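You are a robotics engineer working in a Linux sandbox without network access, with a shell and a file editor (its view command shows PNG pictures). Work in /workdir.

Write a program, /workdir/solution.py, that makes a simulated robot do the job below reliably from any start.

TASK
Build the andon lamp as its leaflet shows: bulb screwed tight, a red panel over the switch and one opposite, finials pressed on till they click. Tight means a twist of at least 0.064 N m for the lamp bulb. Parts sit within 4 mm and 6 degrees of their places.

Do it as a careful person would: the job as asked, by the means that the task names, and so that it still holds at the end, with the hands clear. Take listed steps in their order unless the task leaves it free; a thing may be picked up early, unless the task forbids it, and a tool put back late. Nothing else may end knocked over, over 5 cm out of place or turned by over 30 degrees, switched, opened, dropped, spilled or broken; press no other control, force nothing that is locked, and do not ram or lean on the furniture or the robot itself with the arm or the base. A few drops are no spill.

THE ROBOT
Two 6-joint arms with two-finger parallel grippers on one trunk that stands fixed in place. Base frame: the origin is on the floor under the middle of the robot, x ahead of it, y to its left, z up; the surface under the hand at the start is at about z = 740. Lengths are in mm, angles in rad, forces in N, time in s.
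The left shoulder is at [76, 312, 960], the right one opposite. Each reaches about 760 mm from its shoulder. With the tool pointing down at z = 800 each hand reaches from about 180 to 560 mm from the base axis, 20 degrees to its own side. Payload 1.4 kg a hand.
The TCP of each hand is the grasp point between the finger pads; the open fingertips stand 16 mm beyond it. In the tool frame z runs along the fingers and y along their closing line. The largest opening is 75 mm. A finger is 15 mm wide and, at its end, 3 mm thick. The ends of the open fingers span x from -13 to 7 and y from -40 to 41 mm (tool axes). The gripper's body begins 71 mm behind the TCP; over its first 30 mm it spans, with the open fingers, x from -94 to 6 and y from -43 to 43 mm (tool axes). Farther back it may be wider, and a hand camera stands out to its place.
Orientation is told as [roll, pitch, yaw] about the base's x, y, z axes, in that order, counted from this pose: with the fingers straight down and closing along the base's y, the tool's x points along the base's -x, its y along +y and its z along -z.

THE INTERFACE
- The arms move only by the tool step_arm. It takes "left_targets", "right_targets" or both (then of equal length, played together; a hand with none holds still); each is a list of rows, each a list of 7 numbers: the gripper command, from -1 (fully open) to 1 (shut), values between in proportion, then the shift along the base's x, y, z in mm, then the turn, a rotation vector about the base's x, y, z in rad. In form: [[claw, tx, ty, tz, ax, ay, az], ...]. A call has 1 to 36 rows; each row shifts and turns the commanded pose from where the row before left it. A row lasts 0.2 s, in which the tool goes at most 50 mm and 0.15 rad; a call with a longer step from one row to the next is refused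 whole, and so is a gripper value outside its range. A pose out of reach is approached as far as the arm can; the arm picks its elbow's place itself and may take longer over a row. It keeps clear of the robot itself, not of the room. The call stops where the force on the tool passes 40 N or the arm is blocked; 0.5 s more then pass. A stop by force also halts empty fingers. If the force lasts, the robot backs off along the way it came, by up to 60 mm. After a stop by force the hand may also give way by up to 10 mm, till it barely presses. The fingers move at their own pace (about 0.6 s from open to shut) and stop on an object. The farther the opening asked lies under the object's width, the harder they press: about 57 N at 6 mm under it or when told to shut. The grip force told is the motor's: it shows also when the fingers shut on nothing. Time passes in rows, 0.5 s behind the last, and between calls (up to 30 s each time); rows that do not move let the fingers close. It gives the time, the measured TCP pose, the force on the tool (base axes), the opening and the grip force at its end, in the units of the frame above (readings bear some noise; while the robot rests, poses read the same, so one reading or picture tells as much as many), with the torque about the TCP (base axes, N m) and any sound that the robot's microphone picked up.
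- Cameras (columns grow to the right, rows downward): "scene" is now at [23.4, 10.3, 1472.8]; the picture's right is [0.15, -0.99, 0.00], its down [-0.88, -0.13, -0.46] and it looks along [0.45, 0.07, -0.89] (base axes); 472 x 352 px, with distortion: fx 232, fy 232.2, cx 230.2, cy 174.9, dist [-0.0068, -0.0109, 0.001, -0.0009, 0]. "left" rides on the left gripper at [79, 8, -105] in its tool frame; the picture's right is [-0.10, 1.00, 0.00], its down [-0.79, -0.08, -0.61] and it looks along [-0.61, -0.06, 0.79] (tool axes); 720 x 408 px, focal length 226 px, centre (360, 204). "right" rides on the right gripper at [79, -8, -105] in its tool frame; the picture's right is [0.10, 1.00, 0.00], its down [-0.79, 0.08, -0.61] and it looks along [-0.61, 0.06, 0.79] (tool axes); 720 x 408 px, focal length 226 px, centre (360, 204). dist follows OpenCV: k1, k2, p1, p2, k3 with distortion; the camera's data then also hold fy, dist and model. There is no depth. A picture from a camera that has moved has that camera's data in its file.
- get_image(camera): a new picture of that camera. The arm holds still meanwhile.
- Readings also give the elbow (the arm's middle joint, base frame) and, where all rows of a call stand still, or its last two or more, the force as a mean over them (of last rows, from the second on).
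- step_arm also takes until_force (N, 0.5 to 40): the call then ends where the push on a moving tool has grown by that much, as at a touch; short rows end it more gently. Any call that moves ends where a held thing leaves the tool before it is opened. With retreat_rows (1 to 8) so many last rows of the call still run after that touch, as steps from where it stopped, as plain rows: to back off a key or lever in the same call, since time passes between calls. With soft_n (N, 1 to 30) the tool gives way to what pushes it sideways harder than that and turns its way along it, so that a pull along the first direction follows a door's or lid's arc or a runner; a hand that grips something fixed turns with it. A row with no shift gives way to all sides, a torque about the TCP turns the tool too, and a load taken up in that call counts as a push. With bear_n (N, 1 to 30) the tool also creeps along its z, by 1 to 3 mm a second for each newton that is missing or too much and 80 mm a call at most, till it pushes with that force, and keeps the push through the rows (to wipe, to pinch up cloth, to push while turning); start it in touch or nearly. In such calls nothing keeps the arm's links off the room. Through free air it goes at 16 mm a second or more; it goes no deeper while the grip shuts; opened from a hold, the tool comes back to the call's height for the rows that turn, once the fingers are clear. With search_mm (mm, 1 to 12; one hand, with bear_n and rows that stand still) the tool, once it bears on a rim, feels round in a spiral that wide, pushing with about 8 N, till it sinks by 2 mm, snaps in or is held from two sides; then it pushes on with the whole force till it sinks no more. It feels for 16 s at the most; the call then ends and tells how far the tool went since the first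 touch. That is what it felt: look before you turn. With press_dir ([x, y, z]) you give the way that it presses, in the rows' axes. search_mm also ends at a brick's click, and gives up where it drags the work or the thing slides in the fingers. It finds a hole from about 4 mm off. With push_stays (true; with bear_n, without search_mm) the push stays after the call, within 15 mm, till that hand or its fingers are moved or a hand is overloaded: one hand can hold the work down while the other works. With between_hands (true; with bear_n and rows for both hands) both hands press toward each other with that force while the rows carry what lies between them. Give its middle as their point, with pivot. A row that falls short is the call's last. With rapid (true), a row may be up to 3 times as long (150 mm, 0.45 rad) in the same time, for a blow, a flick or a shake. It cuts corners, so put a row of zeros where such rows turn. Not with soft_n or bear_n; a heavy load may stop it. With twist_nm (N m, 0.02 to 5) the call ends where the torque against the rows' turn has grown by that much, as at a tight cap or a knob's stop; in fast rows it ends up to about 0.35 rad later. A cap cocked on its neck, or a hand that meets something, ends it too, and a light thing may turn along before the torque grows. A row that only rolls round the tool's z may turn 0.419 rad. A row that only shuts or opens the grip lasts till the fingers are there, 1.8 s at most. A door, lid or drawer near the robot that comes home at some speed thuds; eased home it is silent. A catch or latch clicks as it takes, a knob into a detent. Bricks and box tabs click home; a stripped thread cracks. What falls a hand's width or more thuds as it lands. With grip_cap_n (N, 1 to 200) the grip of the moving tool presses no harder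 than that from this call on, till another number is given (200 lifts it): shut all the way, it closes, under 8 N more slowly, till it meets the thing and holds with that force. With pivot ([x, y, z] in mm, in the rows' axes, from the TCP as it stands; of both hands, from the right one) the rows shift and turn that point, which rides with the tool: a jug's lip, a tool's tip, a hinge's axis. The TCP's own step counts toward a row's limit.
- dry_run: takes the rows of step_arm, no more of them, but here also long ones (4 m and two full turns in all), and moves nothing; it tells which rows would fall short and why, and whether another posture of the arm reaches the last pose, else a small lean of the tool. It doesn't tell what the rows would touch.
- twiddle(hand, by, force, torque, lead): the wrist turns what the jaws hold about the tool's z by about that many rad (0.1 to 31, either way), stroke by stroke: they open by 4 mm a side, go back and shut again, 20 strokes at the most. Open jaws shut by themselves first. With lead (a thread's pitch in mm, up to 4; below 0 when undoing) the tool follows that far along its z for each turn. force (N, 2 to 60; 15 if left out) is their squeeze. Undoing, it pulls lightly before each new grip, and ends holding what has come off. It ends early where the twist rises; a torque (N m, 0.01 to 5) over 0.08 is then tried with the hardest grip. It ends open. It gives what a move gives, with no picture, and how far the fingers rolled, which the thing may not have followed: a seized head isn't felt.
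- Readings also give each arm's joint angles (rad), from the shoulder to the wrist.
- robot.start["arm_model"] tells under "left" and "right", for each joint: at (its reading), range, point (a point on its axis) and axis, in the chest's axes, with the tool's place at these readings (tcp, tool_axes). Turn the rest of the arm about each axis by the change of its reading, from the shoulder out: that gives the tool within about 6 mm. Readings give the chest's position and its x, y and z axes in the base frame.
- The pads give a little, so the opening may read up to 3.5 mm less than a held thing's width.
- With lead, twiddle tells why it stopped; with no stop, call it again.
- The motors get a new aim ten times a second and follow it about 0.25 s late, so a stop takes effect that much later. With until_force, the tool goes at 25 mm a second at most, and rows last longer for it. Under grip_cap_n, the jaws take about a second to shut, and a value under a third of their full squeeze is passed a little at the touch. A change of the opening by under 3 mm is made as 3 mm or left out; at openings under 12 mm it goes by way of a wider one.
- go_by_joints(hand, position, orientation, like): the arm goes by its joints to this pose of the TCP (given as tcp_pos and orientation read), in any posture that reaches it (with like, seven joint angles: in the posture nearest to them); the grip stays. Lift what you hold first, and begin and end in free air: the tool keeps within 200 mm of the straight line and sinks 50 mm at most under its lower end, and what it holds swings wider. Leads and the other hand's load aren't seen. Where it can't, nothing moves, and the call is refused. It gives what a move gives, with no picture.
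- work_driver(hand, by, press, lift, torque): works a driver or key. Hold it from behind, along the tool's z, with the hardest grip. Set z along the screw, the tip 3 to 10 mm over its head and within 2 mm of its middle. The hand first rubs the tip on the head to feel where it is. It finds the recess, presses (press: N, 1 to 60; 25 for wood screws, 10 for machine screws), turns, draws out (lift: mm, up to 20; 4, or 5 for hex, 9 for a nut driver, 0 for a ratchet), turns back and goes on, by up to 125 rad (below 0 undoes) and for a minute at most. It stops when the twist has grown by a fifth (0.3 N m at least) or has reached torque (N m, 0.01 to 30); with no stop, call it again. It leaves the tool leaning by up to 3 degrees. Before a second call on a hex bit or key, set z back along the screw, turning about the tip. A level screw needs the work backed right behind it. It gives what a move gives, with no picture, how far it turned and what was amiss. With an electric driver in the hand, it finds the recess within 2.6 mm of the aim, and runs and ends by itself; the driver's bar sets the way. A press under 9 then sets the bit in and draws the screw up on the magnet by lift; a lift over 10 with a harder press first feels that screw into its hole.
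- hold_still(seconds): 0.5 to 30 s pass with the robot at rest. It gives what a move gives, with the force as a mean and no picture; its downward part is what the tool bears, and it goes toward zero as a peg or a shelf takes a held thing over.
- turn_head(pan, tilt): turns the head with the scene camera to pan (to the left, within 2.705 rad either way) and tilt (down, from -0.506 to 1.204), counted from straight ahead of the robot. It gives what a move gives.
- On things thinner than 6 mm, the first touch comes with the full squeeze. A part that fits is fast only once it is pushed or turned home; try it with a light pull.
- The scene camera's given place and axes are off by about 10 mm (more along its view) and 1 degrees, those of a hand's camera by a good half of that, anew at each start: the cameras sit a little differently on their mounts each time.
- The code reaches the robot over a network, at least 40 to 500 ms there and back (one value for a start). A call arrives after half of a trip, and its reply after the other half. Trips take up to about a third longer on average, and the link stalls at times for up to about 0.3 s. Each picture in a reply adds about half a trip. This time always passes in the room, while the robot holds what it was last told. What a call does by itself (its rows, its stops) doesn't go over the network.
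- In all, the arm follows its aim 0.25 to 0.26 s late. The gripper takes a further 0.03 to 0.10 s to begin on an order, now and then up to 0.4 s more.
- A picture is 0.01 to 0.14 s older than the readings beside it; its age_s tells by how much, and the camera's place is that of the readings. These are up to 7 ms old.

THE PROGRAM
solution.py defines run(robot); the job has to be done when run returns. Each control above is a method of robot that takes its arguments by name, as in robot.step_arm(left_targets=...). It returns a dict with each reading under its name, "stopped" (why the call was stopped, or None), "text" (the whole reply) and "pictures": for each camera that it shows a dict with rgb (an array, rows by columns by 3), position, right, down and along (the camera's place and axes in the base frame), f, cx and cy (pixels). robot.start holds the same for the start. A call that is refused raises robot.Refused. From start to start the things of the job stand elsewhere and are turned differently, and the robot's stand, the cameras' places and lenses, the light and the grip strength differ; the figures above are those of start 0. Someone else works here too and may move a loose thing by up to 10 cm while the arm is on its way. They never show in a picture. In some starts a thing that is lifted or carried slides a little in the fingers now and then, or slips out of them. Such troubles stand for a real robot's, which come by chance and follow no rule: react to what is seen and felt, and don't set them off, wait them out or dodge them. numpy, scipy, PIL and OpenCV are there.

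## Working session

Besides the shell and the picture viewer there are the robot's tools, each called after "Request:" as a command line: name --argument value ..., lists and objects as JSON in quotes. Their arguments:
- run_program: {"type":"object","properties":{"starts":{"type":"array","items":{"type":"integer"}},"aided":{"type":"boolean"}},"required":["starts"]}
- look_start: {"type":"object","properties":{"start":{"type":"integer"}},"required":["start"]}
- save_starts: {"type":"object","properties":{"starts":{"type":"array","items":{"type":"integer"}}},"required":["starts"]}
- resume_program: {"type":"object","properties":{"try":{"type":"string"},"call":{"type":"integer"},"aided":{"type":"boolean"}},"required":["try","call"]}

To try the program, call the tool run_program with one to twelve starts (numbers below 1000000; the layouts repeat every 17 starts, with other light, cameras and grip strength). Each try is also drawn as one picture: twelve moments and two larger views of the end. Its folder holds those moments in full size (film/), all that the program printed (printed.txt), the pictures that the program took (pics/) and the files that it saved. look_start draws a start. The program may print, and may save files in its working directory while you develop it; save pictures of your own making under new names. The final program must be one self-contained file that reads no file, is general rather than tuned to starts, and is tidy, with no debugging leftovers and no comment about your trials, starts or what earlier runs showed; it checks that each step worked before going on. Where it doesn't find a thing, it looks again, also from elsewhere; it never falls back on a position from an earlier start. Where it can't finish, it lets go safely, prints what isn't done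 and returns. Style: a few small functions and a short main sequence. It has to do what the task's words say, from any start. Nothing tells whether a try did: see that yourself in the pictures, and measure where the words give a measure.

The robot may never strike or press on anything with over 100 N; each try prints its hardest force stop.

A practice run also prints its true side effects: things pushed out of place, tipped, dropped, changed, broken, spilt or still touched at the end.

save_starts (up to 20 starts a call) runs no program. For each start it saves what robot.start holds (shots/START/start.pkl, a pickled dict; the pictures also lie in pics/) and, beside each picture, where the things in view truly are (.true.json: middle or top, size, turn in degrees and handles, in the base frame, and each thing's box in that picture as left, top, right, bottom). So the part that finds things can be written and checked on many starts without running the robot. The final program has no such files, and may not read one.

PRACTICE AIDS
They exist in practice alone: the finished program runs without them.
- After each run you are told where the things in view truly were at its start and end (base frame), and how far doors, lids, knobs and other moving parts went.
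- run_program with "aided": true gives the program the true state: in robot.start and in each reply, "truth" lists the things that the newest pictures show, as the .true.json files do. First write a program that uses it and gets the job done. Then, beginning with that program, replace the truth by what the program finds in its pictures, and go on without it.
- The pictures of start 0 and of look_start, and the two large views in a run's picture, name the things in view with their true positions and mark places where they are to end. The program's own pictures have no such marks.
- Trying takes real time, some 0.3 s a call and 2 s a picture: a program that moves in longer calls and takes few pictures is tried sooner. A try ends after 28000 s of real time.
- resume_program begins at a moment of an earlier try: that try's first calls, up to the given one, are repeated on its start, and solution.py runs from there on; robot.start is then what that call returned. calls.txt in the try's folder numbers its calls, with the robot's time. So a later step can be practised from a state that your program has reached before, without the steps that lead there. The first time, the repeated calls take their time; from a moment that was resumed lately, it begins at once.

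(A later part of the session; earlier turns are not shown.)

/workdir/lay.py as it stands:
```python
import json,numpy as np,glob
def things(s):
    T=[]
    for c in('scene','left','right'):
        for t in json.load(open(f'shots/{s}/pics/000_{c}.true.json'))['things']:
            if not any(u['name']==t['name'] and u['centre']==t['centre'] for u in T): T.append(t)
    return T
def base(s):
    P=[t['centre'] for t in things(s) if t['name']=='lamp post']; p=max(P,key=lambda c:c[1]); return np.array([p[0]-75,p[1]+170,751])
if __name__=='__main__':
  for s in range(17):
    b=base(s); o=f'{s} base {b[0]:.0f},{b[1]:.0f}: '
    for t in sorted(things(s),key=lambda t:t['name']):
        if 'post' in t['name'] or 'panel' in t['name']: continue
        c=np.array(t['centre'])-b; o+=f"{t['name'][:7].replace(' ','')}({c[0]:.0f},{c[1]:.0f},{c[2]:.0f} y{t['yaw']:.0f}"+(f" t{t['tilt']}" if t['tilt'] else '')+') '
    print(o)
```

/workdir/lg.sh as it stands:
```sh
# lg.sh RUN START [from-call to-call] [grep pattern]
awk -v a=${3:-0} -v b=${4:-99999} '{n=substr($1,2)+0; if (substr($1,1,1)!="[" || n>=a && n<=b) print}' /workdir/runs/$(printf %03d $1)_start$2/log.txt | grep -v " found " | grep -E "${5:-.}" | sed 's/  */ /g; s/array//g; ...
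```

```bash
cd /workdir && cat src/j_plan.py src/k_seats.py src/p_job.py src/z_main.py
```

```text
# ---------------------------------------------------------------- choosing grasps

def round_pinches(height, width, price=0):
    return [((0, 0, height), np.cos(a) * X + np.sin(a) * Y, width, price) for a in np.arange(12) * np.pi / 12]


PANEL_PINCHES = [((x, 0, z), Y, 4, abs(x) / 30 + (53 - z) / 6) for x in (-32, -16, 0, 16, 32) for z in (53, 38)]
# For each kind of part: its pinches (middle, closing line, width, price), how far past the middle
# the fingertips may reach, and how many turns about its z axis leave it the same.
HOLDS = {
    "battery": ([((0, 0, 5), Y, 30, 0), ((0, 0, 5), X, 46, 2), ((0, 0, 0), Z, 17, 3), ((0, 0, 0), Y, 30, 1)],
                (3.5,), 2),
    "holder": (round_pinches(6, 26.5), (8,), 4),
    "bulb": (round_pinches(10.5, 32), (8, 12), 24),
    "post": ([((0, 0, z), axis, 18.5, 0.3 + z / 100) for z in (-30, -5, 20, 40) for axis in (X, Y)], (12, 4), 4),
    "red panel": (PANEL_PINCHES, (8,), 2),
    "cream panel": (PANEL_PINCHES, (8,), 2),
    "plain rail": ([((x, 0, 0.5), Y, 18.2, abs(x) / 30) for x in (-35, -18, 0, 18, 35)]
                   + [((x, 0, 0), Z, 11, 0.5) for x in (-30, 0, 30, -68, 68)], (3.5, 2), 2),
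    "lipped rail": ([((x, 0, 5), Y, 18.2, abs(x) / 30) for x in (-35, -18, 0, 18, 35)]
                    + [((x, 0, 0), Z, 22, 0.5) for x in (-25, 0, 25)]
                    + [((x, 0, 5.5), Z, 11, 1.0) for x in (-68, 68)], (4, 7), 2),
    "finial": (round_pinches(-2, 15.6) + round_pinches(1, 15.6, 2) + [((0, 0, 0), Z, 18.7, 2)], (2, 4), 24),
    "base": ([((x, 47.2 * s, 30), Y, 48, 0) for x in (-4, -2, 0, 2, 4) for s in (1, -1)], (8,), 1),
}
# The ways of lying, as in LOOKS, in which a part may be put down, and how far it may lean when it is let go.
PUT_DOWN = {"battery": [(0, 0), (0, 0.7)], "holder": [(0, 0), (1, 0)], "bulb": [(0, 0)], "post": [(0, 0)],
            "finial": [(0, 0), (1, 0)], "plain rail": [(0, 0), (0, 0.75)], "lipped rail": [(0, 0), (0, 0.4)]}
COMPACT = ("battery", "holder", "bulb", "finial")
# A grasp: the tool's pose in the part's frame, the width held, a price, the length of the approach, the middle
# between the pads, and the width once a part that was taken askew has turned flat between them.
GRASP = np.dtype([("tool", float, (4, 4)), ("width", float), ("price", float), ("approach", float),
                  ("middle", float, 3), ("narrow", float)])
SPARE, HOVER, SQUEEZED = 13.0, 12.0, 40.0
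LEANING = np.array([0, 0, 0, 0.25, 0, 0])
LAMP_ZONE, PART_ZONE = Shape(box("room", 600, 230, 50)), Shape(box("room", 130, 130, 50))


def swept(x, z):
    """Whether points in the tool's frame lie where the fingers close."""
    return (x < 8) & (x > -9 - 0.9 * (16 - z)) & (z < 17.5)


@functools.cache
def grasps(kind):
    """All ways to hold a kind of part squarely."""
    pinches, overlaps, _ = HOLDS[kind]
    rows = []
    for (middle, axis, width, price), sign, overlap in itertools.product(pinches, (1, -1), overlaps):
        for angle in np.radians(np.arange(0, 360, 5)):
            z = pose(turn=angle * axis)[:3, :3] @ (Y if axis[2] else -Z)
            T = frame(np.cross(sign * axis, z), sign * axis, z, middle - (16 - overlap) * z)
            x, y, z = apply(inv(T), skin(SHAPES[kind], 3)).T
            bumps = swept(x, z) & (abs(y) > width / 2 + 1.5) & (abs(y) < width / 2 + 30)
            bumps |= (z < -58) & (x > -98) & (x < 12) | (z < -88) & (x < 108) & (x > 0)
            if not bumps.any():
                approach = np.clip(42 - z[(x < 8) & (x > -30)].min(), 40, 100)
                rows.append((T, width, price + 0.05 * (max(overlaps) - overlap), approach, middle, width))
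    return np.array(rows, GRASP)


def grasps_askew(part):
    """Grasps that close level, turned aside from the square ones; they serve to carry a part to a better place."""
    holds, up, found = grasps(part.kind), part.pose[2, :3], []
    holds = holds[(abs(holds["tool"][:, :3, 1] @ up) < 0.3) & (holds["tool"][:, :3, 2] @ up < 0)]
    closing = holds["tool"][:, :3, 1]
    levelling = Rotation.from_rotvec(np.cross(up, closing) * (closing @ up)[:, None])
    for angle in (-0.7, -0.45, -0.22, 0, 0.22, 0.45, 0.7):
        turned, turn = holds.copy(), (Rotation.from_rotvec(angle * up) * levelling).as_matrix()
        turned["tool"][:, :3, 3] -= holds["middle"]
        turned["tool"][:, :3] = turn @ turned["tool"][:, :3]
        turned["tool"][:, :3, 3] += holds["middle"]
        x, y, z = apply_each(inv(turned["tool"])[:, None], skin(part.shape, 4)).T
        turned["width"] = np.maximum(2 * (abs(y) * swept(x, z)).max(0), holds["width"] + 0.1)
        turned["price"] += 2 + 5 * abs(angle)
        found.append(turned[turned["width"] < OPEN - SPARE])
    return np.concatenate(found)


def alike(kind, T):
    """All poses in which a part looks as it does at T."""
    return T @ spin(2, np.arange(HOLDS[kind][2]) * 2 * np.pi / HOLDS[kind][2])


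def height_of_hand(arm, tools, widths):
    """How far the hand stays above the board or the table."""
    corners = [(finger.points[:12], s / 2) for finger, s in zip(arm.fingers, (1, -1))]
    corners += [(p - 3 * Z, 0) for p in (arm.palm.points, HEEL.points, MOTOR.points[::2], BRACKET.points)]
    points = np.concatenate([p + np.multiply.outer(widths * s, Y)[:, None] for p, s in corners], axis=1)
    points = points @ tools[:, :3, :3].transpose(0, 2, 1) + tools[:, None, :3, 3]
    height = points[..., 2] - ground(points)
    return np.minimum(height[:, :24].min(1), height[:, 24:].min(1) - 6)


def stance_costs(arm, obstacles, poses, holds, rise, prices=0, exact=True):
    """Costs[pose, grasp] of holding a part at these poses with these grasps: infinite where the arm cannot
    reach or has no room to come and go, along its fingers when empty and straight up with the part.
    Unless it has to be exact, the hand may lean a little to spare the wrist."""
    limit, leeway = 200 if exact else 400, 0.25 * np.array([[not exact], [1], [1], [not exact], [not exact]])
    tool = (poses[:, None] @ holds["tool"]).reshape(-1, 4, 4)
    prices = np.broadcast_to(prices + holds["price"], (len(poses), len(holds))).ravel()
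    cost, holds = np.full(len(tool), np.inf), np.tile(holds, len(poses))
    rows = np.flatnonzero((tool[:, 2, 2] < 0.05) & np.isfinite(prices))
    rows = rows[arm.rough_reach(tool[rows]) > -0.3]
    rows = rows[np.argsort(prices[rows] + tool[rows, 2, 2] + RANDOM.uniform(0, 3, len(rows)))[:12 * limit]]
    above = height_of_hand(arm, tool[rows], holds["width"][rows] + SPARE)
    rows, above = rows[above > 0.5], above[above > 0.5]
    if len(rows):
        tool, back = tool[rows], -holds["approach"][rows]
        stances = np.stack([tool, tool @ slid(back / 2, Z), tool @ slid(back, Z),
                            raised(tool, rise / 2), raised(tool, rise)])
        q, reach = arm.angles(stances)
        fair = (reach > 0.03 - leeway) & ((q > LOWEST + 0.03) & (q < HIGHEST - 0.03 + LEANING)).all(2)
        keep = np.flatnonzero(fair.all(0) & (np.ptp(q, axis=0).max(1) < 0.9))
        tilt, reach = np.arccos(-tool[:, 2, 2].clip(-1, 1)), reach.min(0)
        rough = prices[rows] + 12 * (0.2 - reach).clip(0) + 80 * (-0.1 - reach).clip(0) + 1.2 * tilt ** 2
        rough += 0.6 / above.clip(0.3, 6) + sum(3 * (norm((q[0] - bad) * LEVER, axis=1) < 50) for bad in arm.balked)
        keep = keep[np.argsort(rough[keep] + RANDOM.uniform(0, 2, len(keep)))]
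        for batch in np.array_split(keep, len(keep) // limit + 1):
            if len(batch) and (cost < SQUEEZED).sum() < limit / 3:
                q, reach = arm.leaned(stances[:, batch].reshape(-1, 4, 4))
                room = arm_clearance(arm, q, obstacles, np.tile(holds["width"][rows[batch]] + SPARE, 5))
                room = np.where(reach > 0, room, -9).reshape(5, -1).min(0)
                cost[rows[batch]] = rough[batch] + np.select([room > 1, room > -1.5],
                                                             [6 / room.clip(1, 12), SQUEEZED - room], np.inf)
    return cost.reshape(len(poses), -1)


class Move:
    """Take a part with this arm and grasp, and bring it to this pose: its seat, or a rest on the board."""

    def __init__(self, cost=np.inf, part=None, arm=None, hold=None, goal=None):
        self.cost, self.part, self.arm, self.hold, self.goal = cost, part, arm, hold, goal
        self.rest = self.ends = None


def cheapest(moves):
    return min(moves, key=lambda move: move.cost, default=Move())


def first_holds(bench, part, at=None, obstacles=None, askew=False):
    """For each arm that can take a part, or that holds it: the grasps, priced for taking it."""
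    for arm in bench.arms:
        if arm.held is part and at is None:
            return [(arm, np.array([(inv(part.pose), arm.width, 0, arm.approach, 0 * X, arm.width)], GRASP))]
    found, obstacles = [], obstacles or bench.obstacles([part])
    for arm in bench.arms:
        holds = grasps_askew(part) if askew else grasps(part.kind).copy()
        poses = (part.pose if at is None else at)[None]
        holds["price"] = stance_costs(arm, obstacles, poses, holds, part.lift, exact=False)[0]
        found += [(arm, holds[np.isfinite(holds["price"])])]
    return [(arm, holds) for arm, holds in found if len(holds)]


def pick_price(bench, part, obstacles):
    """The price of the cheapest grasp that gets a part away from where it lies."""
    for askew in (False, True)[:1 + (part.kind in COMPACT)]:
        prices = [holds["price"].min() for _, holds in first_holds(bench, part, None, obstacles, askew)]
        if min(prices, default=np.inf) < 7:
            break
    return min(prices, default=np.inf)


def best_move(bench, part, options, goals, rise, prices=0):
    """The cheapest way to bring a part to one of the goals with one of the arms and grasps on offer."""
    moves = []
    for arm, holds in options:
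        cost = stance_costs(arm, bench.obstacles([part]), goals, holds, rise, np.reshape(prices, (-1, 1)))
        goal, k = np.unravel_index(cost.argmin(), cost.shape)
        moves.append(Move(cost[goal, k], part, arm, holds[k], goals[goal]))
    return cheapest(moves)


def free_spots(bench, part, rest, lean, count, shun):
    """Poses, drawn at random, in which a part could be put down on the board, clear of the lamp and the shunned."""
    lying = pose(turn=lean * X) @ LOOKS[part.kind][1][rest]
    lying = raised(lying, 4 * (lean > 0) - apply(lying, part.shape.points)[:, 2].min())
    poses = spin(2, RANDOM.uniform(0, 2 * np.pi, 600)) @ lying
    poses[:, :2, 3] = RANDOM.uniform([-170, -400], [90, 400], (600, 2))
    zones = [(LAMP_ZONE, bench.base.pose)] + [(PART_ZONE, pose(thing.pose[:3, 3])) for thing in shun]
    room = bench.obstacles([part], zones).clearance(part.shape, poses, 10, berth=20)
    on_board = ground(apply_each(poses[:, None], 1.1 * part.shape.points[::3])).min(1) == 0
    return poses[np.argsort(-room - 100 * on_board)[:min(count, (on_board & (room > 0)).sum())]]


def detour(bench, part, options, shun):
    """A move that puts a part down where the rest of its way to a seat is cheap."""
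    moves, seat = [], bench.next_seat(part.kind)
    for _, (rest, lean) in itertools.product(range(10), PUT_DOWN.get(part.kind, ()) if options else ()):
        spots = free_spots(bench, part, rest, lean, 4, shun)
        if len(spots):
            move = best_move(bench, part, options, np.concatenate([alike(part.kind, T) for T in spots]), LIFT, lean)
            if move.cost < np.inf:
                move.rest, move.ends = rest, level(part.kind, rest, move.goal)
                move.cost += min(seat.best_move(bench, part, first_holds(bench, part, move.ends)).cost, 40)
                moves.append(move)
            if sum(move.cost < 25 for move in moves) > 4 or len(moves) > 9:
                break
    return cheapest(moves)


def way_aside(bench, part, shun=()):
    """The cheapest detour, with a grasp askew if the square ones are dear."""
    move = detour(bench, part, first_holds(bench, part), shun)
    if move.cost > 13 and part.kind in COMPACT and not bench.held():
        return cheapest([move, detour(bench, part, first_holds(bench, part, askew=True), shun)])
    return move


def in_the_way(bench, part):
    """The things that are best moved before a part is taken."""
    near = [t for t in bench.things if t is not part and not t.seated and t.kind in PUT_DOWN]
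    near = sorted(near, key=lambda thing: norm((thing.pose - part.pose)[:2, 3]))[:4]
    best = np.inf, ()
    for others in (c for count in range(5) for c in itertools.combinations(near, count)):
        if 8 * len(others) + 2 < best[0]:
            price = 8 * len(others) + pick_price(bench, part, bench.obstacles([part, *others]))
            best = min(best, (price, others), key=lambda pair: pair[0])
    return best[1]


# ---------------------------------------------------------------- the lamp as the leaflet shows it

POST_FOOT, POST_TOP = BASE_TOP - 19.6, BASE_TOP + 125.2


class Seat:
    """Where a part belongs on the base.

    The part begins to go in at the height entry above that place, and is let go at one of the drops.
    A part with no lead-in goes in corner first: slopes tell how it leans for that, along x and y.
    """

    def __init__(self, base, kind, place, entry, across=False, drops=(0,), posts=(), slopes=(0, 0)):
        self.base, self.kind, self.entry, self.drops, self.posts = base, kind, entry, drops, posts
        self.local, self.slopes = pose(place, across * np.pi / 2 * Z), np.array([*slopes, 0])
        self.part, self.fast, self.presses, self.spurned = None, kind not in ("bulb", "finial"), 0, []

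    @property
    def pose(self):
        """The seat follows the base, and the posts that it rests on."""
        T = self.base.pose @ self.local
        if not self.posts or not all(seat.part for seat in self.posts):
            return T
        tops = np.array([apply(seat.part.pose, 70 * Z) for seat in self.posts])
        ought = np.array([apply(seat.pose, 70 * Z) for seat in self.posts])
        span, usual = tops[-1] - tops[0], ought[-1] - ought[0]
        return nudged(T, np.r_[(tops - ought).mean(0)[:2], 0, 0, 0, np.cross(usual, span)[2] / 110 ** 2])

    def spurn(self):
        """Gives up the part in the seat, so that it is taken out and another one is tried."""
        self.spurned.append(self.part)
        self.part.seated, self.part, self.presses = False, None, 0

    def aside(self):
        """A panel waits a little inward of its seat, clear of the pins."""
        return -14 * unit((self.pose - self.base.pose)[:3, 3] * [1, 1, 0]) * ("panel" in self.kind)

    def best_move(self, bench, part, options):
        return cheapest(best_move(bench, part, options, alike(self.kind, raised(self.pose, drop)),
                                  self.entry + HOVER - drop, 3 * rank) for rank, drop in enumerate(self.drops))


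def lamp_seats(base):
    """All seats in the order of the leaflet."""
    seat = functools.partial(Seat, base)
    posts = {(a, b): seat("post", (55 * a, 55 * b, POST_FOOT + 88), 19.6, slopes=(0.07, 0.07)) for a, b in CORNERS}
    seats = [seat("battery", (0, 0, POCKET_FLOOR + 8.1), 16.5, True, (7, 10), slopes=(0.045, 0.03)),
             seat("holder", (0, 0, RECESS_FLOOR + 15.5), 5.6, slopes=(0.028, 0.028)),
             seat("bulb", (0, 0, RECESS_FLOOR + 31 + 18), 13.3, slopes=(0.1, 0.1)), *posts.values()]

    def sides(kind, height, entry, across, drop):
        way = np.array([across, not across])
        return [seat(kind, (*(55 * s * way), height), entry, across, (0, drop),
                     [posts[(s, t) if across else (t, s)] for t in (1, -1)]) for s in (1, -1)]

    for kind in ("red panel", "cream panel"):
        seats += sides(kind, BASE_TOP + 62.5, 124.5, kind == "red panel", 20)
    seats += sides("plain rail", POST_TOP + 5.5, 31.5, False, 18) + sides("lipped rail", POST_TOP + 11, 20.5, True, 13)
    return seats + [seat("finial", (55 * a, 55 * b, POST_TOP + 23 + 9.1), 8.5, posts=[post])
                    for (a, b), post in posts.items()]


# ---------------------------------------------------------------- the steps of the job

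FINISHED_LAMP = Shape(box("dark", 150, 150, (0, 200)))
EASY_REACH, MOST_DRAWN, HARD_TO_TAKE = 437, 38, 10


def carry(bench, move, seat=None):
    """Carries a move out."""
    if move.cost == np.inf:
        raise Setback("no hand finds a way to do it")
    print("  move", move.part.kind, move.arm.name, round(move.cost, 1), move.part.pose[:3, 3], "to", move.goal[:3, 3], move.rest, np.degrees(np.arccos(-np.array([(T @ move.hold["tool"])[2, 2] for T in (move.part.pose, move.goal)]).clip(-1, 1))).round(), move.hold["width"].round())  #dbg
    if not move.arm.held:
        take(bench, move)
    if move.rest is None:
        put_in(bench, seat, move)
    else:
        put_down(bench, move)


def parts_for(bench, kind):
    """The parts of a kind that are still to go in; if none is known, the whole bench is searched."""
    def known():
        return [thing for thing in bench.things if thing.kind == kind and not thing.seated]

    if not known():
        look_round(bench, [kind], 0 * X, 700, (5, 3, 3, 3))
    if not known():
        raise Setback(f"no {kind} is in sight")
    return known()


def way_to_free(bench, part, move):
    """The move, or if that is dear, one that clears the way to the part."""
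    others = in_the_way(bench, part) if move.cost > 20 and not bench.held() else ()
    return cheapest(way_aside(bench, other, [part]) for other in others) if others else move


def next_move(bench, seat):
    """The best move towards filling a seat: into the seat, to a handier place, or out of the way."""
    held = bench.held()
    if held and held.kind != seat.kind:
        return way_aside(bench, held)
    parts = [held] if held else parts_for(bench, seat.kind)
    if seat.spurned and seat.spurned[-1] in parts and seat.spurned[-1].rest is None:
        return way_aside(bench, seat.spurned[-1])
    parts = [part for part in parts if part not in seat.spurned] or parts
    move = cheapest(seat.best_move(bench, part, first_holds(bench, part)) for part in parts)
    move.cost += 3 * held.balks if held else 0
    if move.cost > 9:
        move = cheapest([move] + [way_aside(bench, part) for part in parts])
    part = move.part or parts[RANDOM.integers(len(parts))]
    move = way_to_free(bench, part, move)
    part.doubted = move.cost == np.inf and not held and part.rest is not None
    return move


def fill(bench, seat):
    """One step towards a seat with its part in it and made fast; tells whether it is so."""
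    catch_up(bench)
    if not seat.part:
        carry(bench, next_move(bench, seat), seat)
    elif not is_fast(bench, seat):
        (screw_bulb if seat.kind == "bulb" else press_finial)(bench, seat)
    return seat.part and is_fast(bench, seat)


def shut_in(bench, part, home):
    """Whether the lamp, as it will be when a part's turn comes, keeps the hands from that part."""
    if norm((part.pose - home)[:2, 3]) > 260 or part.balks > 4:
        return False
    order = [seat.kind for seat in bench.seats]
    gone = [t for t in bench.things if t.kind in order[:order.index(part.kind)]] + [part, bench.base]
    lamp = SHAPES["base"] if order.index(part.kind) < 3 else FINISHED_LAMP
    price = pick_price(bench, part, bench.obstacles(gone, [(lamp, home)]))
    bare = bench.obstacles(thing for thing in bench.things if thing.kind in HOLDS)
    return price > HARD_TO_TAKE and price >= pick_price(bench, part, bare) + 2


def make_room(bench):
    """One step towards a base within easy reach, with no part left where the lamp would shut it in."""
    catch_up(bench)
    if bench.held():
        return carry(bench, way_aside(bench, bench.held()))
    drawn = np.clip(np.mean([inv(arm.footing(arm.errors))[0, 3] for arm in bench.arms]) - EASY_REACH, 0, MOST_DRAWN)
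    goal = home = pose(-drawn * (drawn > 15) * X)
    trapped = [part for part in bench.loose() if shut_in(bench, part, home)]
    for part in trapped:
        bare = bench.obstacles([part, bench.base], [(SHAPES["base"], home)])
        if part.pose[0, 3] > 60 and abs(part.pose[1, 3]) < 130 and pick_price(bench, part, bare) > HARD_TO_TAKE / 2:
            goal = pose(-60 * X) @ home
    if norm((goal - bench.base.pose)[:2, 3]) > 7:
        track = Obstacles([(SHAPES["base"], goal), (SHAPES["base"], bench.base.pose)])
        for part in bench.loose():
            if track.clearance(part.shape, part.pose[None], 5)[0] < 12:
                return carry(bench, way_aside(bench, part))
        return slide_base(bench, goal)
    if trapped:
        part = trapped[0]
        move = way_to_free(bench, part, way_aside(bench, part))
        part.doubted, part.balks = move.cost == np.inf, part.balks + 1
        return carry(bench, move)
    return True


def stand_clear(bench):
    """Puts back what a hand still holds, and parks the arms."""
    for arm in sorted(bench.arms, key=lambda arm: arm.held is None):
        if arm.held:
            put_down(bench, arm.way_back)
        bench.travel(arm, PARKED, shake=False)
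    return True


def persist(bench, name, tries, step, *details):
    """Repeats a step, through all setbacks, till it tells that it is done; tells whether it came to that."""
    trouble = "it takes too many moves"
    for _ in range(tries):
        try:
            if step(bench, *details):
                return True
        except (Setback, bench.robot.Refused) as setback:
            print("  setback:", setback)  #dbg
            trouble = setback
        for arm in (arm for arm in bench.arms if arm.lost_hold()):
            bench.lose(arm.held, (arm.tool @ arm.held.pose)[:3, 3])
            arm.held = None
    print(f"Could not {name}: {trouble}.")
    return False


def run(robot):
    bench = Bench(robot)
    bench = resume(bench)  #dbg
    verbs = {"bulb": "screw in", "finial": "press on"}
    job = [(f"{verbs.get(seat.kind, 'put in')} a {seat.kind}", 20, fill, seat) for seat in bench.seats]
    steps = [("calibrate the cameras", 2, calibrate), ("find the board", 2, find_board)]
    steps += [("get a hand's bearings", 6, get_bearings, arm) for arm in bench.arms]
    steps += [("find the parts", 4, survey), ("make room", 20, make_room), *job]
    steps = steps[len(steps) - getattr(bench, "left", len(steps)):]  #dbg
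    while steps and persist(bench, *steps[0]):
        steps.pop(0)
        checkpoint(bench, steps)  #dbg
    if steps:
        print("Not done:", ", ".join(name for name, *_ in steps[-len(job):]))
    persist(bench, "draw the hands clear", 6, stand_clear)
    report(bench)  #dbg
```

```bash
cd /workdir && W=170 ./lg.sh 34 111 | grep -n "==\|SETBACK\|etback\|no hand" | head -80; ls runs/034_start111 | head -50
```

```text
1:[10] == find the parts call 10 t=26 cpu=9
25:[86] == make room call 86 t=380 cpu=193
43:[116] == battery [0 0] call 116 t=506 cpu=260
56:[133] == holder [0 0] call 133 t=561 cpu=266
69:[151] == bulb [0 0] call 151 t=615 cpu=274
114:[272] == post [55 55] call 272 t=993 cpu=322
129:[290] == post [55 -55] call 290 t=1048 cpu=332
143:[308] == post [-55 55] call 308 t=1104 cpu=341
158:[327] == post [-55 -55] call 327 t=1160 cpu=348
169:[341] setback: the post does not go in
180:[353] == red panel [55 0] call 353 t=1233 cpu=356
196:[373] setback: the red panel does not go in
212:[390] == red panel [-55 0] call 390 t=1354 cpu=369
234:[416] == cream panel [0 55] call 416 t=1437 cpu=380
250:[435] setback: the cream panel does not go in
267:[453] == cream panel [0 -55] call 453 t=1559 cpu=397
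268:[453] setback: no hand finds a way to do it
269:[453] setback: no hand finds a way to do it
270:[453] setback: no hand finds a way to do it
271:[453] setback: no hand finds a way to do it
272:[453] setback: no hand finds a way to do it
273:[453] setback: no hand finds a way to do it
274:[453] setback: no hand finds a way to do it
275:[453] setback: no hand finds a way to do it
276:[453] setback: no hand finds a way to do it
277:[453] setback: no hand finds a way to do it
278:[453] setback: no hand finds a way to do it
279:[453] setback: no hand finds a way to do it
280:[453] setback: no hand finds a way to do it
281:[453] setback: no hand finds a way to do it
282:[453] setback: no hand finds a way to do it
283:[453] setback: no hand finds a way to do it
284:[453] setback: no hand finds a way to do it
285:[453] setback: no hand finds a way to do it
286:[453] setback: no hand finds a way to do it
287:[453] setback: no hand finds a way to do it
288:[453] Could not put in a cream panel: no hand finds a way to do it.
290:[455] == end t=1594 cpu=455 10
calls.pkl
calls.txt
exam114.pkl
exam116.pkl
exam166.pkl
exam168.pkl
exam25.pkl
exam27.pkl
exam29.pkl
exam31.pkl
exam33.pkl
exam37.pkl
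exam40.pkl
exam42.pkl
exam46.pkl
exam48.pkl
exam50.pkl
exam52.pkl
exam54.pkl
exam56.pkl
exam58.pkl
exam61.pkl
exam63.pkl
exam65.pkl
exam67.pkl
exam69.pkl
exam84.pkl
exam86.pkl
film
film.png
log.txt
pics
printed.txt
prog.py
solution.py
state10.pkl
state116.pkl
state133.pkl
state151.pkl
state272.pkl
state290.pkl
state308.pkl
state327.pkl
state353.pkl
state390.pkl
state416.pkl
state453.pkl
state86.pkl
```

```bash
cd /workdir && W=200 ./lg.sh 34 111 | sed -n '25,43p;180,268p'; cat dbg.py; python lay.py | head -40
```

```text
[86] == make room call 86 t=380 cpu=193
[90] short [0.9 0.2 1.4 -0.1 -1.3 3.1] [-5.6 1.8 -0.9]
[91] at grasp [-0.9 -0.6 -1.4 -0.8 0.6 -2] [-3.2 0.6 -0.9] 
[92] shut 48.4 48.0 58.2 [-1.3 0.3 -1.4 2.1 -1.5 -1.7] [3.8 -1.6 -0.3]
[93] slid [-19.7 1.6 -1.2 -2.5 -86.3 24.4] [3.2 0 0.5] 48.4
[94] slid [-41.3 3.2 -1.2 -1 -90 29.9] [4.4 0.7 0.1] 48.4
[95] slid [-46.3 1 -0.9 1.6 -84.4 44.3] [5.4 0 1.2] 48.4
[98] back [0.5 2.1 -4.9 3 5 5.5]
[99] base [-44.2 1.3 44.3] [-38.1 1.2 52.4]
[99] move finial left 4.3 [95.2 -33.6 9.1] to [-19.7 -172.4 9.1] 0 [30 30] 16.0
[101] seen 0.71 138 [0.3 0.3 0.1 -1.9 0.6 0.2]
[103] short [-0.4 0.3 -1.7 -3.2 -0.5 1] [-0.3 1.5 0]
[104] at grasp [1.4 -0.6 1.5 -1.6 -4.9 -0] [-0.8 0.9 -0.6] (([0.5, 0.3, -0.2]), -53.0, 0)
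[105] shut 14.6 15.6 58.0 [1.4 -0.7 1.6 -3 -4 -1] [0.1 0.7 0.5]
[108] grasp False 0.5 0.57 129 [0.4 -0.1 0.5 -0.1 -0.4 -0.1] [1.8 -0.7 0.1 9.3 19.6 -0]
[112] back [7.9 -3.2 2.7 -13.5 -15.6 -0.3]
[114] examined finial [-20 -172 9] [(np.float64(0.7), 165)] (([-16., -174., 9]), 0, True, 0, np.float64(0.96), np.float64(0.59), (([0.2, 0.2, -0.1]), -48.0, 0))
[116] examined finial [-16 -174 9] [(np.float64(0.7), 167), (np.float64(0.64), 167)] (([-16., -174., 9]), 0, True, 0, np.float64(0.97), np.float64(0.64), (([0.2, -0.3, -0.1]), -48.0, 0))
[116] == battery [0 0] call 116 t=506 cpu=260
[353] == red panel [55 0] call 353 t=1233 cpu=356
[353] move red panel left 8.8 [-157 170 62] to [15.9 5 97.8] None [45 45] 4.0
[356] seen 0.78 217 [-0.5 -0 -0 0 -23.6 -2.4]
[358] at grasp [-0.4 0.7 0.1 -1.7 0.3 0.2] [-0.9 0.1 -1] (([0.5, 0 , 0]), -90.0, 2)
[359] shut 3.4 4.0 58.1 [-0.4 0.8 0 -1.7 -0.4 0.9] [0.6 0.4 0]
[362] grasp False 0.46 0.48 239 [-0 0.3 -0.1 -0.7 1.8 -0.9] [-0 0.1 -1.6 -0.4 2.5 -0.5]
[362] over 0.6 (np.float64(0.56), 633) [15.1 0.3 2.8 -6.9 -10.5 9.3] lamp [-38.5 2 54.2] seat [0.2 -0.1] [0.0, 0.7] (([-0.6, 0.4, -0.5]), -87.0, 0)
[364] grasp False 0.49 0.5 233 [-0 0.3 -0.1 -0.7 1.4 -0.6] [0 0.1 -1.5 -0.4 2.5 -0.4]
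[364] over 0.58 (np.float64(0.51), 659) [0.9 0.5 -1.6 -2.2 0.6 4] lamp [-38.4 2 54.6] seat [0.4 -0.1] [0.0, 0.4] (([-1.1, 0.6, -0.9]), -87.0, 1)
[365] near [-0 1 -0.6 -0 -2.3 0.7] [0.1 -1.3 0]
[366] work [-1.8 2.4 -11.8 20.1 18 3.5] [-0 -0 -2] [0.6 0.3 -0.3] [-7 -2 -6] 
[367] work [-0.7 1.2 -22.2 10 13.5 0.2] [-0 -0 -1] [1.9 -0.7 0.2] [-1 -2 -1] 
[368] work [-1 0.4 44.6 4.4 2.6 0.4] [-0 -0 -0.5] [-2.4 -0.3 -0.1] [1 -1 1] 
[369] work [-0.9 -1 29.7 -3.3 6.1 1.5] [-0 -0 -0.5] [1.4 1.4 1.3] [0 6 4] 
[370] work [-0.9 -1.1 20.1 -11.1 4.3 2.4] [-0 -0 -0.5] [-2.6 0.3 0.4] [14 2 -5] 
[371] work [-1.6 -1.2 20.2 -16.8 0.1 5.3] [-0 -0 -2.5] [2.4 1.6 7.8] [64 26 -4] 
[373] setback: the red panel does not go in
[373] move red panel left 9.8 [-48.6 0 34.6] to [17 4.9 117.8] None [180 45] 3.0
[375] grasp False 0.46 0.48 240 [-0.1 1.1 0.1 11.8 3.1 -1.4] [0 -0.2 -1.7 -6.5 2.7 -1]
[375] over 0.62 (np.float64(0.57), 621) [11.7 0.1 -0.4 -9.4 1 -6.8] lamp [-38.4 2.2 56.2] seat [0.1 -0.3] [0.0, 0.4] (([0.1, -0.8, -0.7]), -86.0, 1)
[377] grasp False 0.49 0.5 239 [-0 0.2 -0.1 -1.6 0.7 -0.9] [0 -0.5 -0.9 -10 0.4 -0.6]
[377] over 0.58 (np.float64(0.52), 671) [2.2 1.1 1.5 -1.6 -9 8.3] lamp [-38.1 2.4 58.6] seat [0.1 -0.3] [0.0, 0.43] (([-0.7, -0.2, -0.8]), -87.0, 1)
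[379] near [0.5 -0.2 2.3 2 -7.6 -0.4] [0.1 -1.3 -0]
[380] work [-2.5 3.3 -12.1 18.2 20.3 4.1] [-0 -0 -2] [-4.4 0.9 -1.9] [-8 1 -2] 
[381] work [-0.4 2.9 -21.1 13 13.1 6.9] [-0 -0 -1] [3.4 -0.4 0.5] [1 4 -2] 
[382] work [-1.3 1.3 44.2 1.5 5.6 1.3] [-0 -0 -0.5] [-0.7 -0.4 -0.4] [2 1 1] 
[383] work [-1.3 0.1 28.5 -1.7 5.3 2] [-0 -0 -0.5] [-1.2 -0.9 -0.3] [1 2 3] 
[384] work [-1.3 -0.3 20.8 -8.5 4.4 1.3] [-0 -0 -0.5] [0 0.4 0.6] [13 9 -1] 
[385] work [-1.3 -0.3 20.9 -10.7 4.8 3.3] [-0 -0 -0.5] [-0.4 0.1 1.4] [13 7 -2] 
[386] work [-1.5 0.5 19.9 0.2 5.6 3.2] [-0 -0 -3.5] [-0.1 1.1 4.6] [37 9 -3] 
[389] back [0.4 -2.4 0.5 -22.3 4.7 5.8]
[390] check 0.66 0.78 165 [0.1 0 0 -0.2 1.6 2.9] 0.71 249 [-4.1 0.3 19.6 -19.6 55 1.2] (([0.3, 0.9, 0.2]), -87.0, 0)
[390] == red panel [-55 0] call 390 t=1354 cpu=369
[390] move red panel left 5.0 [-17 170 62] to [-93.2 -1.2 97.8] None [40 40] 4.0
[392] seen 0.66 348 [-0.1 0.6 -0 -0.4 -21.8 -1.4]
[394] at grasp [-0.4 -0.1 0.1 1.8 0.3 2.8] [-0.8 -1.1 -0.4] (([0.1, -0.6, 0]), -90.0, 1)
[395] shut 3.4 4.0 57.9 [0.1 0.1 0 2.2 -2.7 1.4] [0.8 0.3 0.2]
[398] grasp False 0.69 0.68 400 [0.1 0.5 -0.4 -2.2 0.5 -3.3] [0.1 0.3 -0.6 -1.3 0.8 -3]
[398] over 0.6 (np.float64(0.61), 352) [-15.7 -1 0.1 1.7 2.8 -5.1] lamp [-38.4 1.7 52.1] seat [-0.4 0] [0.0, 0.6] (([1 , -1.9, -0.2]), -87.0, 0)
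[400] grasp False 0.66 0.47 322 [0.1 0.1 0.1 -0.3 1.3 -3.2] [0.1 0.1 -7.4 -0.7 5.5 -2]
[400] over 0.62 (np.float64(0.62), 320) [-1.1 -0.7 -0.1 -2.8 0.9 -0.4] lamp [-38.3 1.8 52.4] seat [-0.2 -0] [0.0, 0.65] (([0.4, -1.6, -1.4]), -87.0, 0)
[401] near [-0.8 -0.7 -0.1 -0.4 1.1 -2] [0.1 -1.3 0]
[402] work [-3.7 3.8 -7.8 15.2 16 -2.1] [-0 -0 -2] [1.1 -0.7 -0.1] [5 5 -4] 
[403] work [-0.9 1.9 -16.6 5.6 4.6 -3.8] [-0 -0 -1] [-0.4 -0.2 -0.1] [1 0 -2] 
[404] work [-0.5 1.2 45.1 0.9 1.7 -4.4] [-0 -0 -0.5] [2.8 -1.2 -0.2] [-1 0 -3] 
[405] work [0.1 0.7 31.2 -3.1 2.8 -4] [-0 -0 -0.5] [-0.5 0.3 0.6] [-4 1 4] 
[406] work [-0.5 0.4 18 -1.1 -1.4 -2] [-0 -0 -0.5] [-1.6 0.8 -0.7] [-11 -6 -2] 
[407] work [-0.4 0.4 4.3 -0.6 -3.9 -5] [-0 -0 -0.5] [-1.6 0.1 -0.5] [-6 -8 -2] 
[408] work [0.4 0.6 0.7 -2.8 -4 -1.2] [-0 -0 -0.5] [-2.3 1.3 0.4] [-1 0 1] 
[409] work [0.2 -0.3 0.6 -6.1 -1.8 -0.5] [-0 -0 -0.5] [0.5 -0.1 0.5] [4 4 -5] 
[410] work [-0.4 1.4 0.3 -1.1 -2.2 0.6] [-0 -0 -3.5] [0.5 -0.8 4.5] [15 2 2] 
[413] back [0.8 -1.5 -1.3 -5.8 -3.6 -5.9]
[414] check 0.62 0.56 43 [0.2 0 -0 -0.2 1.8 -5.3] 0.24 100 [-1.5 0.2 4.8 -41.1 -109.7 -36.1] (([0.5, 0.4, 0.2]), -87.0, 0)
[416] check 0.72 0.52 610 [0.3 0 -0.2 1 -7.6 -7.5] 0.41 695 [-1.2 -4.2 1.2 8 -51.8 8] (([0.6, 0.7, 0.2]), -87.0, 0)
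[416] == cream panel [0 55] call 416 t=1437 cpu=380
[416] move cream panel left 1.9 [-87 170 62] to [-41.2 56.9 97.8] None [30 30] 4.0
[419] seen 0.47 208 [0.6 -0.1 0 0 1.1 -4]
[420] at grasp [0.2 0.2 0.6 -2 0.8 1.3] [1 -0.3 -0.5] (([1.4, 0.1, -0]), -90.0, 0)
[421] shut 3.4 4.0 58.2 [0.3 -0 0.6 -2 0.8 1.3] [0.3 -0.2 -0.5]
[424] grasp False 0.59 0.57 216 [-0.3 -0 -0.2 0.4 -0.8 1.2] [-0.1 -0.1 -0.5 0.6 0.2 1.5]
[424] over 0.69 (np.float64(0.71), 1071) [-0.8 14.7 1.5 -6.9 -5 3.9] lamp [-38.5 2.2 51.2] seat [-0.1 0] [0.75, 0.0] (([1.5, -0.5, 0.2]), 3.0, 1)
[426] grasp False 0.63 0.63 252 [-0.3 0.1 -0.3 2.2 -0.4 1.9] [-0.1 0.1 -0.6 1.8 1.1 2.5]
[426] over 0.67 (np.float64(0.7), 991) [0.7 0.4 0.5 -4.5 -5.5 -1.1] lamp [-38.5 2.3 51.3] seat [-0.1 0] [0.74, 0.0] (([1.1, -0.9, 0.2]), 3.0, 0)
[427] near [1.1 -0 1.3 -5.8 -8 0.1] [1.3 0.1 -0]
[428] work [-3.4 1.7 -8.7 12.2 23.5 4.9] [-0 -0 -2] [1 -0.9 0.8] [4 -3 0] 
[429] work [-2.6 1.5 -18 6.3 12.3 1.9] [-0 -0 -1] [1 -0.3 0.9] [3 2 0] 
[430] work [-2.3 1.4 46.8 -1.3 7 -0.4] [-0 -0 -0.5] [0.6 -0.8 1.6] [1 6 2] 
[431] work [-2.5 0.5 35.1 -0.1 3.4 2.7] [-0 -0 -0.5] [0.6 -0.2 2.1] [-1 5 3] 
[432] work [-2.5 0.6 25.4 -0.1 2.4 2.7] [-0 -0 -2.5] [-2.4 0.9 2] [0 3 1] 
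[433] work [-3.2 0.9 20.5 -0.8 -2.7 0.4] [-0 -0 -4.5] [-0.8 1.1 6.9] [2 8 6] 
[435] setback: the cream panel does not go in
[435] move cream panel left 3.9 [27.2 0.1 54.4] to [-41.4 57.2 97.8] None [180 30] 3.0
[437] grasp False 0.63 0.64 212 [0.2 -0 -0.2 1.8 -8 -0.7] [-1 -0.1 -1.7 2.3 15.9 -2.1]
[437] over 0.7 (np.float64(0.72), 1058) [-3 13.7 0.6 -4.9 2.7 11.7] lamp [-40.6 4 67.1] seat [0 -0.1] [0.83, 0.0] (([1.3, -0.1, 0.3]), 3.0, 0)
[439] grasp False 0.61 0.61 227 [-0.6 -0 -0.2 -2.5 6 0.9] [-2.5 -0.1 -0.3 -2.2 45.1 -3.3]
[439] over 0.67 (np.float64(0.69), 1013) [0.5 2.5 1.2 3.5 -6.6 -0.6] lamp [-40.6 4.1 66] seat [0 -0.1] [0.81, 0.0] (([1.8, -0.4, -0.1]), 4.0, 0)
[440] near [-0.1 0.5 0.8 -1.2 -1.8 -2.1] [1.3 0.1 -0]
[441] work [-4.2 1.4 -8.8 9.5 25.7 4.4] [-0 -0 -2] [1.7 -1.5 2] [2 3 0] 
[442] work [-2.9 0.9 -18.4 4.2 16.3 -2.7] [-0 -0 -1] [-4.5 2.7 -4.5] [-2 -5 -3] 
[443] work [-0.6 0.8 43.7 -2.6 6.1 -3.3] [-0 -0 -0.5] [1.4 -0.6 1.1] [3 2 2] 
[444] work [-0.6 -0.9 30.4 -3.7 0.3 -3.7] [-0 -0 -0.5] [1.1 -0.4 0.3] [0 -1 -2] 
[445] work [-1 -0.5 16.7 -4.9 0.4 -0.2] [-0 -0 -0.5] [-0.2 0.1 0.9] [-2 1 -1] 
[446] work [-1 -0.5 2 -5 2.4 -0.2] [-0 -0 -0.5] [-1.5 -0.3 -0.6] [2 0 1] 
[447] work [-0.9 -0.6 -0.1 -4.7 1.3 -2.2] [-0 -0 -0.5] [0.1 0 0.9] [-3 6 0] 
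[450] back [4 0.7 -2.6 -3.8 -12.8 -6.1]
[451] check 0.59 0.42 102 [-0 0.1 -0 -1.5 -0.3 -7.5] 0.52 96 [0.5 0.4 0.8 -1.5 -37.9 -24.9] (([1.7, 0.8, 0.2]), 4.0, 0)
[453] check 0.71 0.72 288 [-0 0.1 0.2 -3 -0.5 -10.4] 0.69 272 [-1 0.2 1.4 -1.1 28.9 -38.1] (([1.3, 0.5, 0.2]), 4.0, 0)
[453] == cream panel [0 -55] call 453 t=1559 cpu=397
[453] setback: no hand finds a way to do it
from dat import *
def rd(run,s): return glob.glob(f'/workdir/runs/{int(run):03d}_start{s}')[0]
def states(run,s): return sorted(int(f.split('state')[1][:-4]) for f in glob.glob(rd(run,s)+'/state*.pkl'))
def restore(run,s,n,C): return rec.restore(rd(run,s)+f'/state{n}.pkl',globals(),types.SimpleNamespace(start=rec.unstrip(C[0][2])))
def view_at(b,C,u):
    for a in b.arms: a.read([c[2] for c in C[:u] if 'left_tcp_pos' in c[2]][-1])
    cam=C[u][1]['camera']; return b.arms[cam=='right'],View(rec.unstrip(C[u][2])['pictures'][cam])
def survey_views(run,s):
    C=rec.calls(run,s); n=states(run,s)[0]; b,_=restore(run,s,n,C); b.found=b.loose(); b.things=[t for t in b.things if t not in b.found]; V=[]
    for u in range(6,n+1):
        if C[u][0]=='get_image' and C[u][1]['camera']!='scene':
            a,v=view_at(b,C,u); b.look(a,view=v); v.n=u
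            if v.placed: V.append(study(b,v))
    return b,V
def pics(run,s,ns,cols=2,scale=1,box=None):
    C=rec.calls(run,s); ims=[]
    for n in ns:
        while C[n][0]!='get_image': n+=1
        im=list(rec.unstrip(C[n][2])['pictures'].values())[0]['rgb']; im=np.ascontiguousarray(im[::-1,::-1] if im.shape[1]>700 else im)
        ims.append(zoom(im,box or (0,0,9999,9999),scale,.8))
    sheet(ims,cols,labels=ns)
def crop(v,p,r,s=200):
    c=apply(inv(v.pose),np.array(p,float)); uv=v.project(c); r=r*v.f/max(c[2],1)
    return cv2.warpAffine(v.rgb,np.array([[-2*r/s,0,uv[0]+r],[0,-2*r/s,uv[1]+r]]),(s,s),flags=cv2.INTER_CUBIC|cv2.WARP_INVERSE_MAP) if c[2]>20 and v.holds(uv) else None
0 base 440,50: battery(-183,-67,8 y159) brassf(12,-107,9 y-174) bulbho(-192,-248,15 y-104) lampbu(19,-360,16 y30 t90) lipped(43,424,11 y-82) lipped(-58,445,11 y36) plainr(-50,275,5 y0) plainr(-50,320,5 y0) 
1 base 490,0: battery(138,41,4 y91 t38) brassf(-42,146,9 y93) bulbho(-184,-199,15 y-123) lampbu(-164,-284,16 y55 t90) lipped(73,358,11 y-75) lipped(-63,502,0 y-21) plainr(-101,271,5 y-12) plainr(-131,419,5 y172) 
2 base 490,50: battery(174,38,-3 y89) brassf(30,-136,9 y150) bulbho(149,-223,11 y140 t11) lampbu(7,-457,13 y-71 t123) lipped(41,366,11 y-6) lipped(-139,434,11 y-129) plainr(-50,275,5 y0) plainr(35,457,3 y-157 t13) 
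3 base 490,50: battery(-43,-264,8 y-60) brassf(-116,-17,9 y110) bulbho(-188,-240,15 y-138) lampbu(-182,-360,16 y23 t90) lipped(34,356,11 y177) lipped(-37,505,0 y31) plainr(-50,275,5 y0) plainr(-50,320,5 y0) 
4 base 440,150: battery(-130,52,8 y-76) brassf(125,-204,9 y-29) bulbho(-176,-26,15 y-44) lampbu(-164,-288,16 y-79 t90) lipped(-50,365,11 y0) lipped(-18,476,-2 y17 t90) plainr(-183,349,5 y81) plainr(-50,320,5 y0) 
5 base 440,-50: battery(-123,-253,8 y-76) brassf(-222,-11,-3 y-128 t90) bulbho(-214,-114,14 y127 t15) lampbu(114,-319,16 y-60 t90) lipped(-88,373,11 y67) lipped(81,346,11 y-69) plainr(-50,275,5 y0) plainr(9,529,-6 y-147) 
6 base 440,50: battery(-198,-178,8 y178) brassf(142,-66,-3 y-71 t104) bulbho(-61,-238,15 y-59) lampbu(15,-373,16 y-14 t90) lipped(59,419,11 y40) lipped(-108,478,-2 y-179 t90) plainr(-50,275,5 y0) plainr(-89,322,5 y179) 
7 base 490,-50: battery(-159,-39,8 y-147) brassf(-16,-154,9 y-28) bulbho(162,-180,10 y-108 t12) lampbu(10,-411,16 y-99 t90) lipped(-50,365,11 y0) lipped(10,464,7 y60 t11) plainr(-50,275,5 y0) plainr(-50,320,5 y0) 
8 base 490,150: battery(-180,-81,8 y75) brassf(-121,47,9 y-85) bulbho(-92,-154,15 y-159) lampbu(4,-380,16 y62 t90) lipped(-5,472,-2 y-176 t90) lipped(-50,410,11 y0) plainr(5,275,5 y175) plainr(-83,326,5 y-8) 
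9 base 490,100: battery(-177,-156,8 y-167) brassf(-62,-207,9 y-7) bulbho(-99,-270,15 y-21) lampbu(-6,-383,16 y14 t90) lipped(-50,365,11 y0) lipped(-50,410,11 y0) plainr(-50,275,5 y0) plainr(-35,520,-2 y152 t90) 
10 base 490,150: battery(-96,-182,8 y107) brassf(-204,-196,9 y-2) bulbho(8,-238,15 y125) lampbu(-62,-325,16 y74 t90) lipped(-50,365,11 y0) lipped(-43,467,7 y-133 t11) plainr(-50,275,5 y0) plainr(-50,320,5 y0) 
11 base 440,50: battery(-169,-201,8 y92) brassf(-177,-12,9 y-116) bulbho(-35,-211,15 y-37) lampbu(19,-388,16 y66 t90) lipped(-80,330,11 y174) lipped(-50,410,11 y0) plainr(-50,275,5 y0) plainr(21,513,-6 y-18) 
12 base 490,0: battery(-168,-86,8 y9) brassf(-128,77,9 y95) bulbho(-199,-261,15 y99) lampbu(-67,-408,16 y-18 t90) lipped(-146,392,11 y-177) lipped(-121,488,3 y30 t90) plainr(-50,275,5 y0) plainr(-109,322,5 y5) 
13 base 440,50: battery(-170,-245,8 y171) brassf(111,-188,9 y-135) bulbho(8,-270,15 y100) lampbu(122,-289,16 y86 t94) lipped(-57,483,0 y31) lipped(-50,410,11 y0) plainr(-50,275,5 y0) plainr(-124,351,5 y-177) 
14 base 440,0: battery(118,72,8 y-126) brassf(-201,20,9 y93) bulbho(-19,-220,15 y151) lampbu(88,-402,16 y24 t90) lipped(-161,367,11 y90) lipped(-32,390,11 y13) plainr(15,293,5 y150) plainr(-13,513,-6 y-154) 
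15 base 440,100: battery(-103,-213,8 y-64) brassf(-175,6,9 y139) bulbho(-198,-182,15 y-60) lampbu(-185,-303,16 y-61 t90) lipped(69,382,11 y89) lipped(-52,508,0 y-66) plainr(-50,275,5 y0) plainr(-50,320,5 y0) 
16 base 490,150: battery(-61,-214,8 y-109) brassf(152,-138,-2 y15) bulbho(-194,-130,15 y50) lampbu(-170,-335,16 y175 t90) lipped(13,410,11 y-53) lipped(-86,500,0 y180) plainr(-50,275,5 y0) plainr(-50,320,5 y0) 
```

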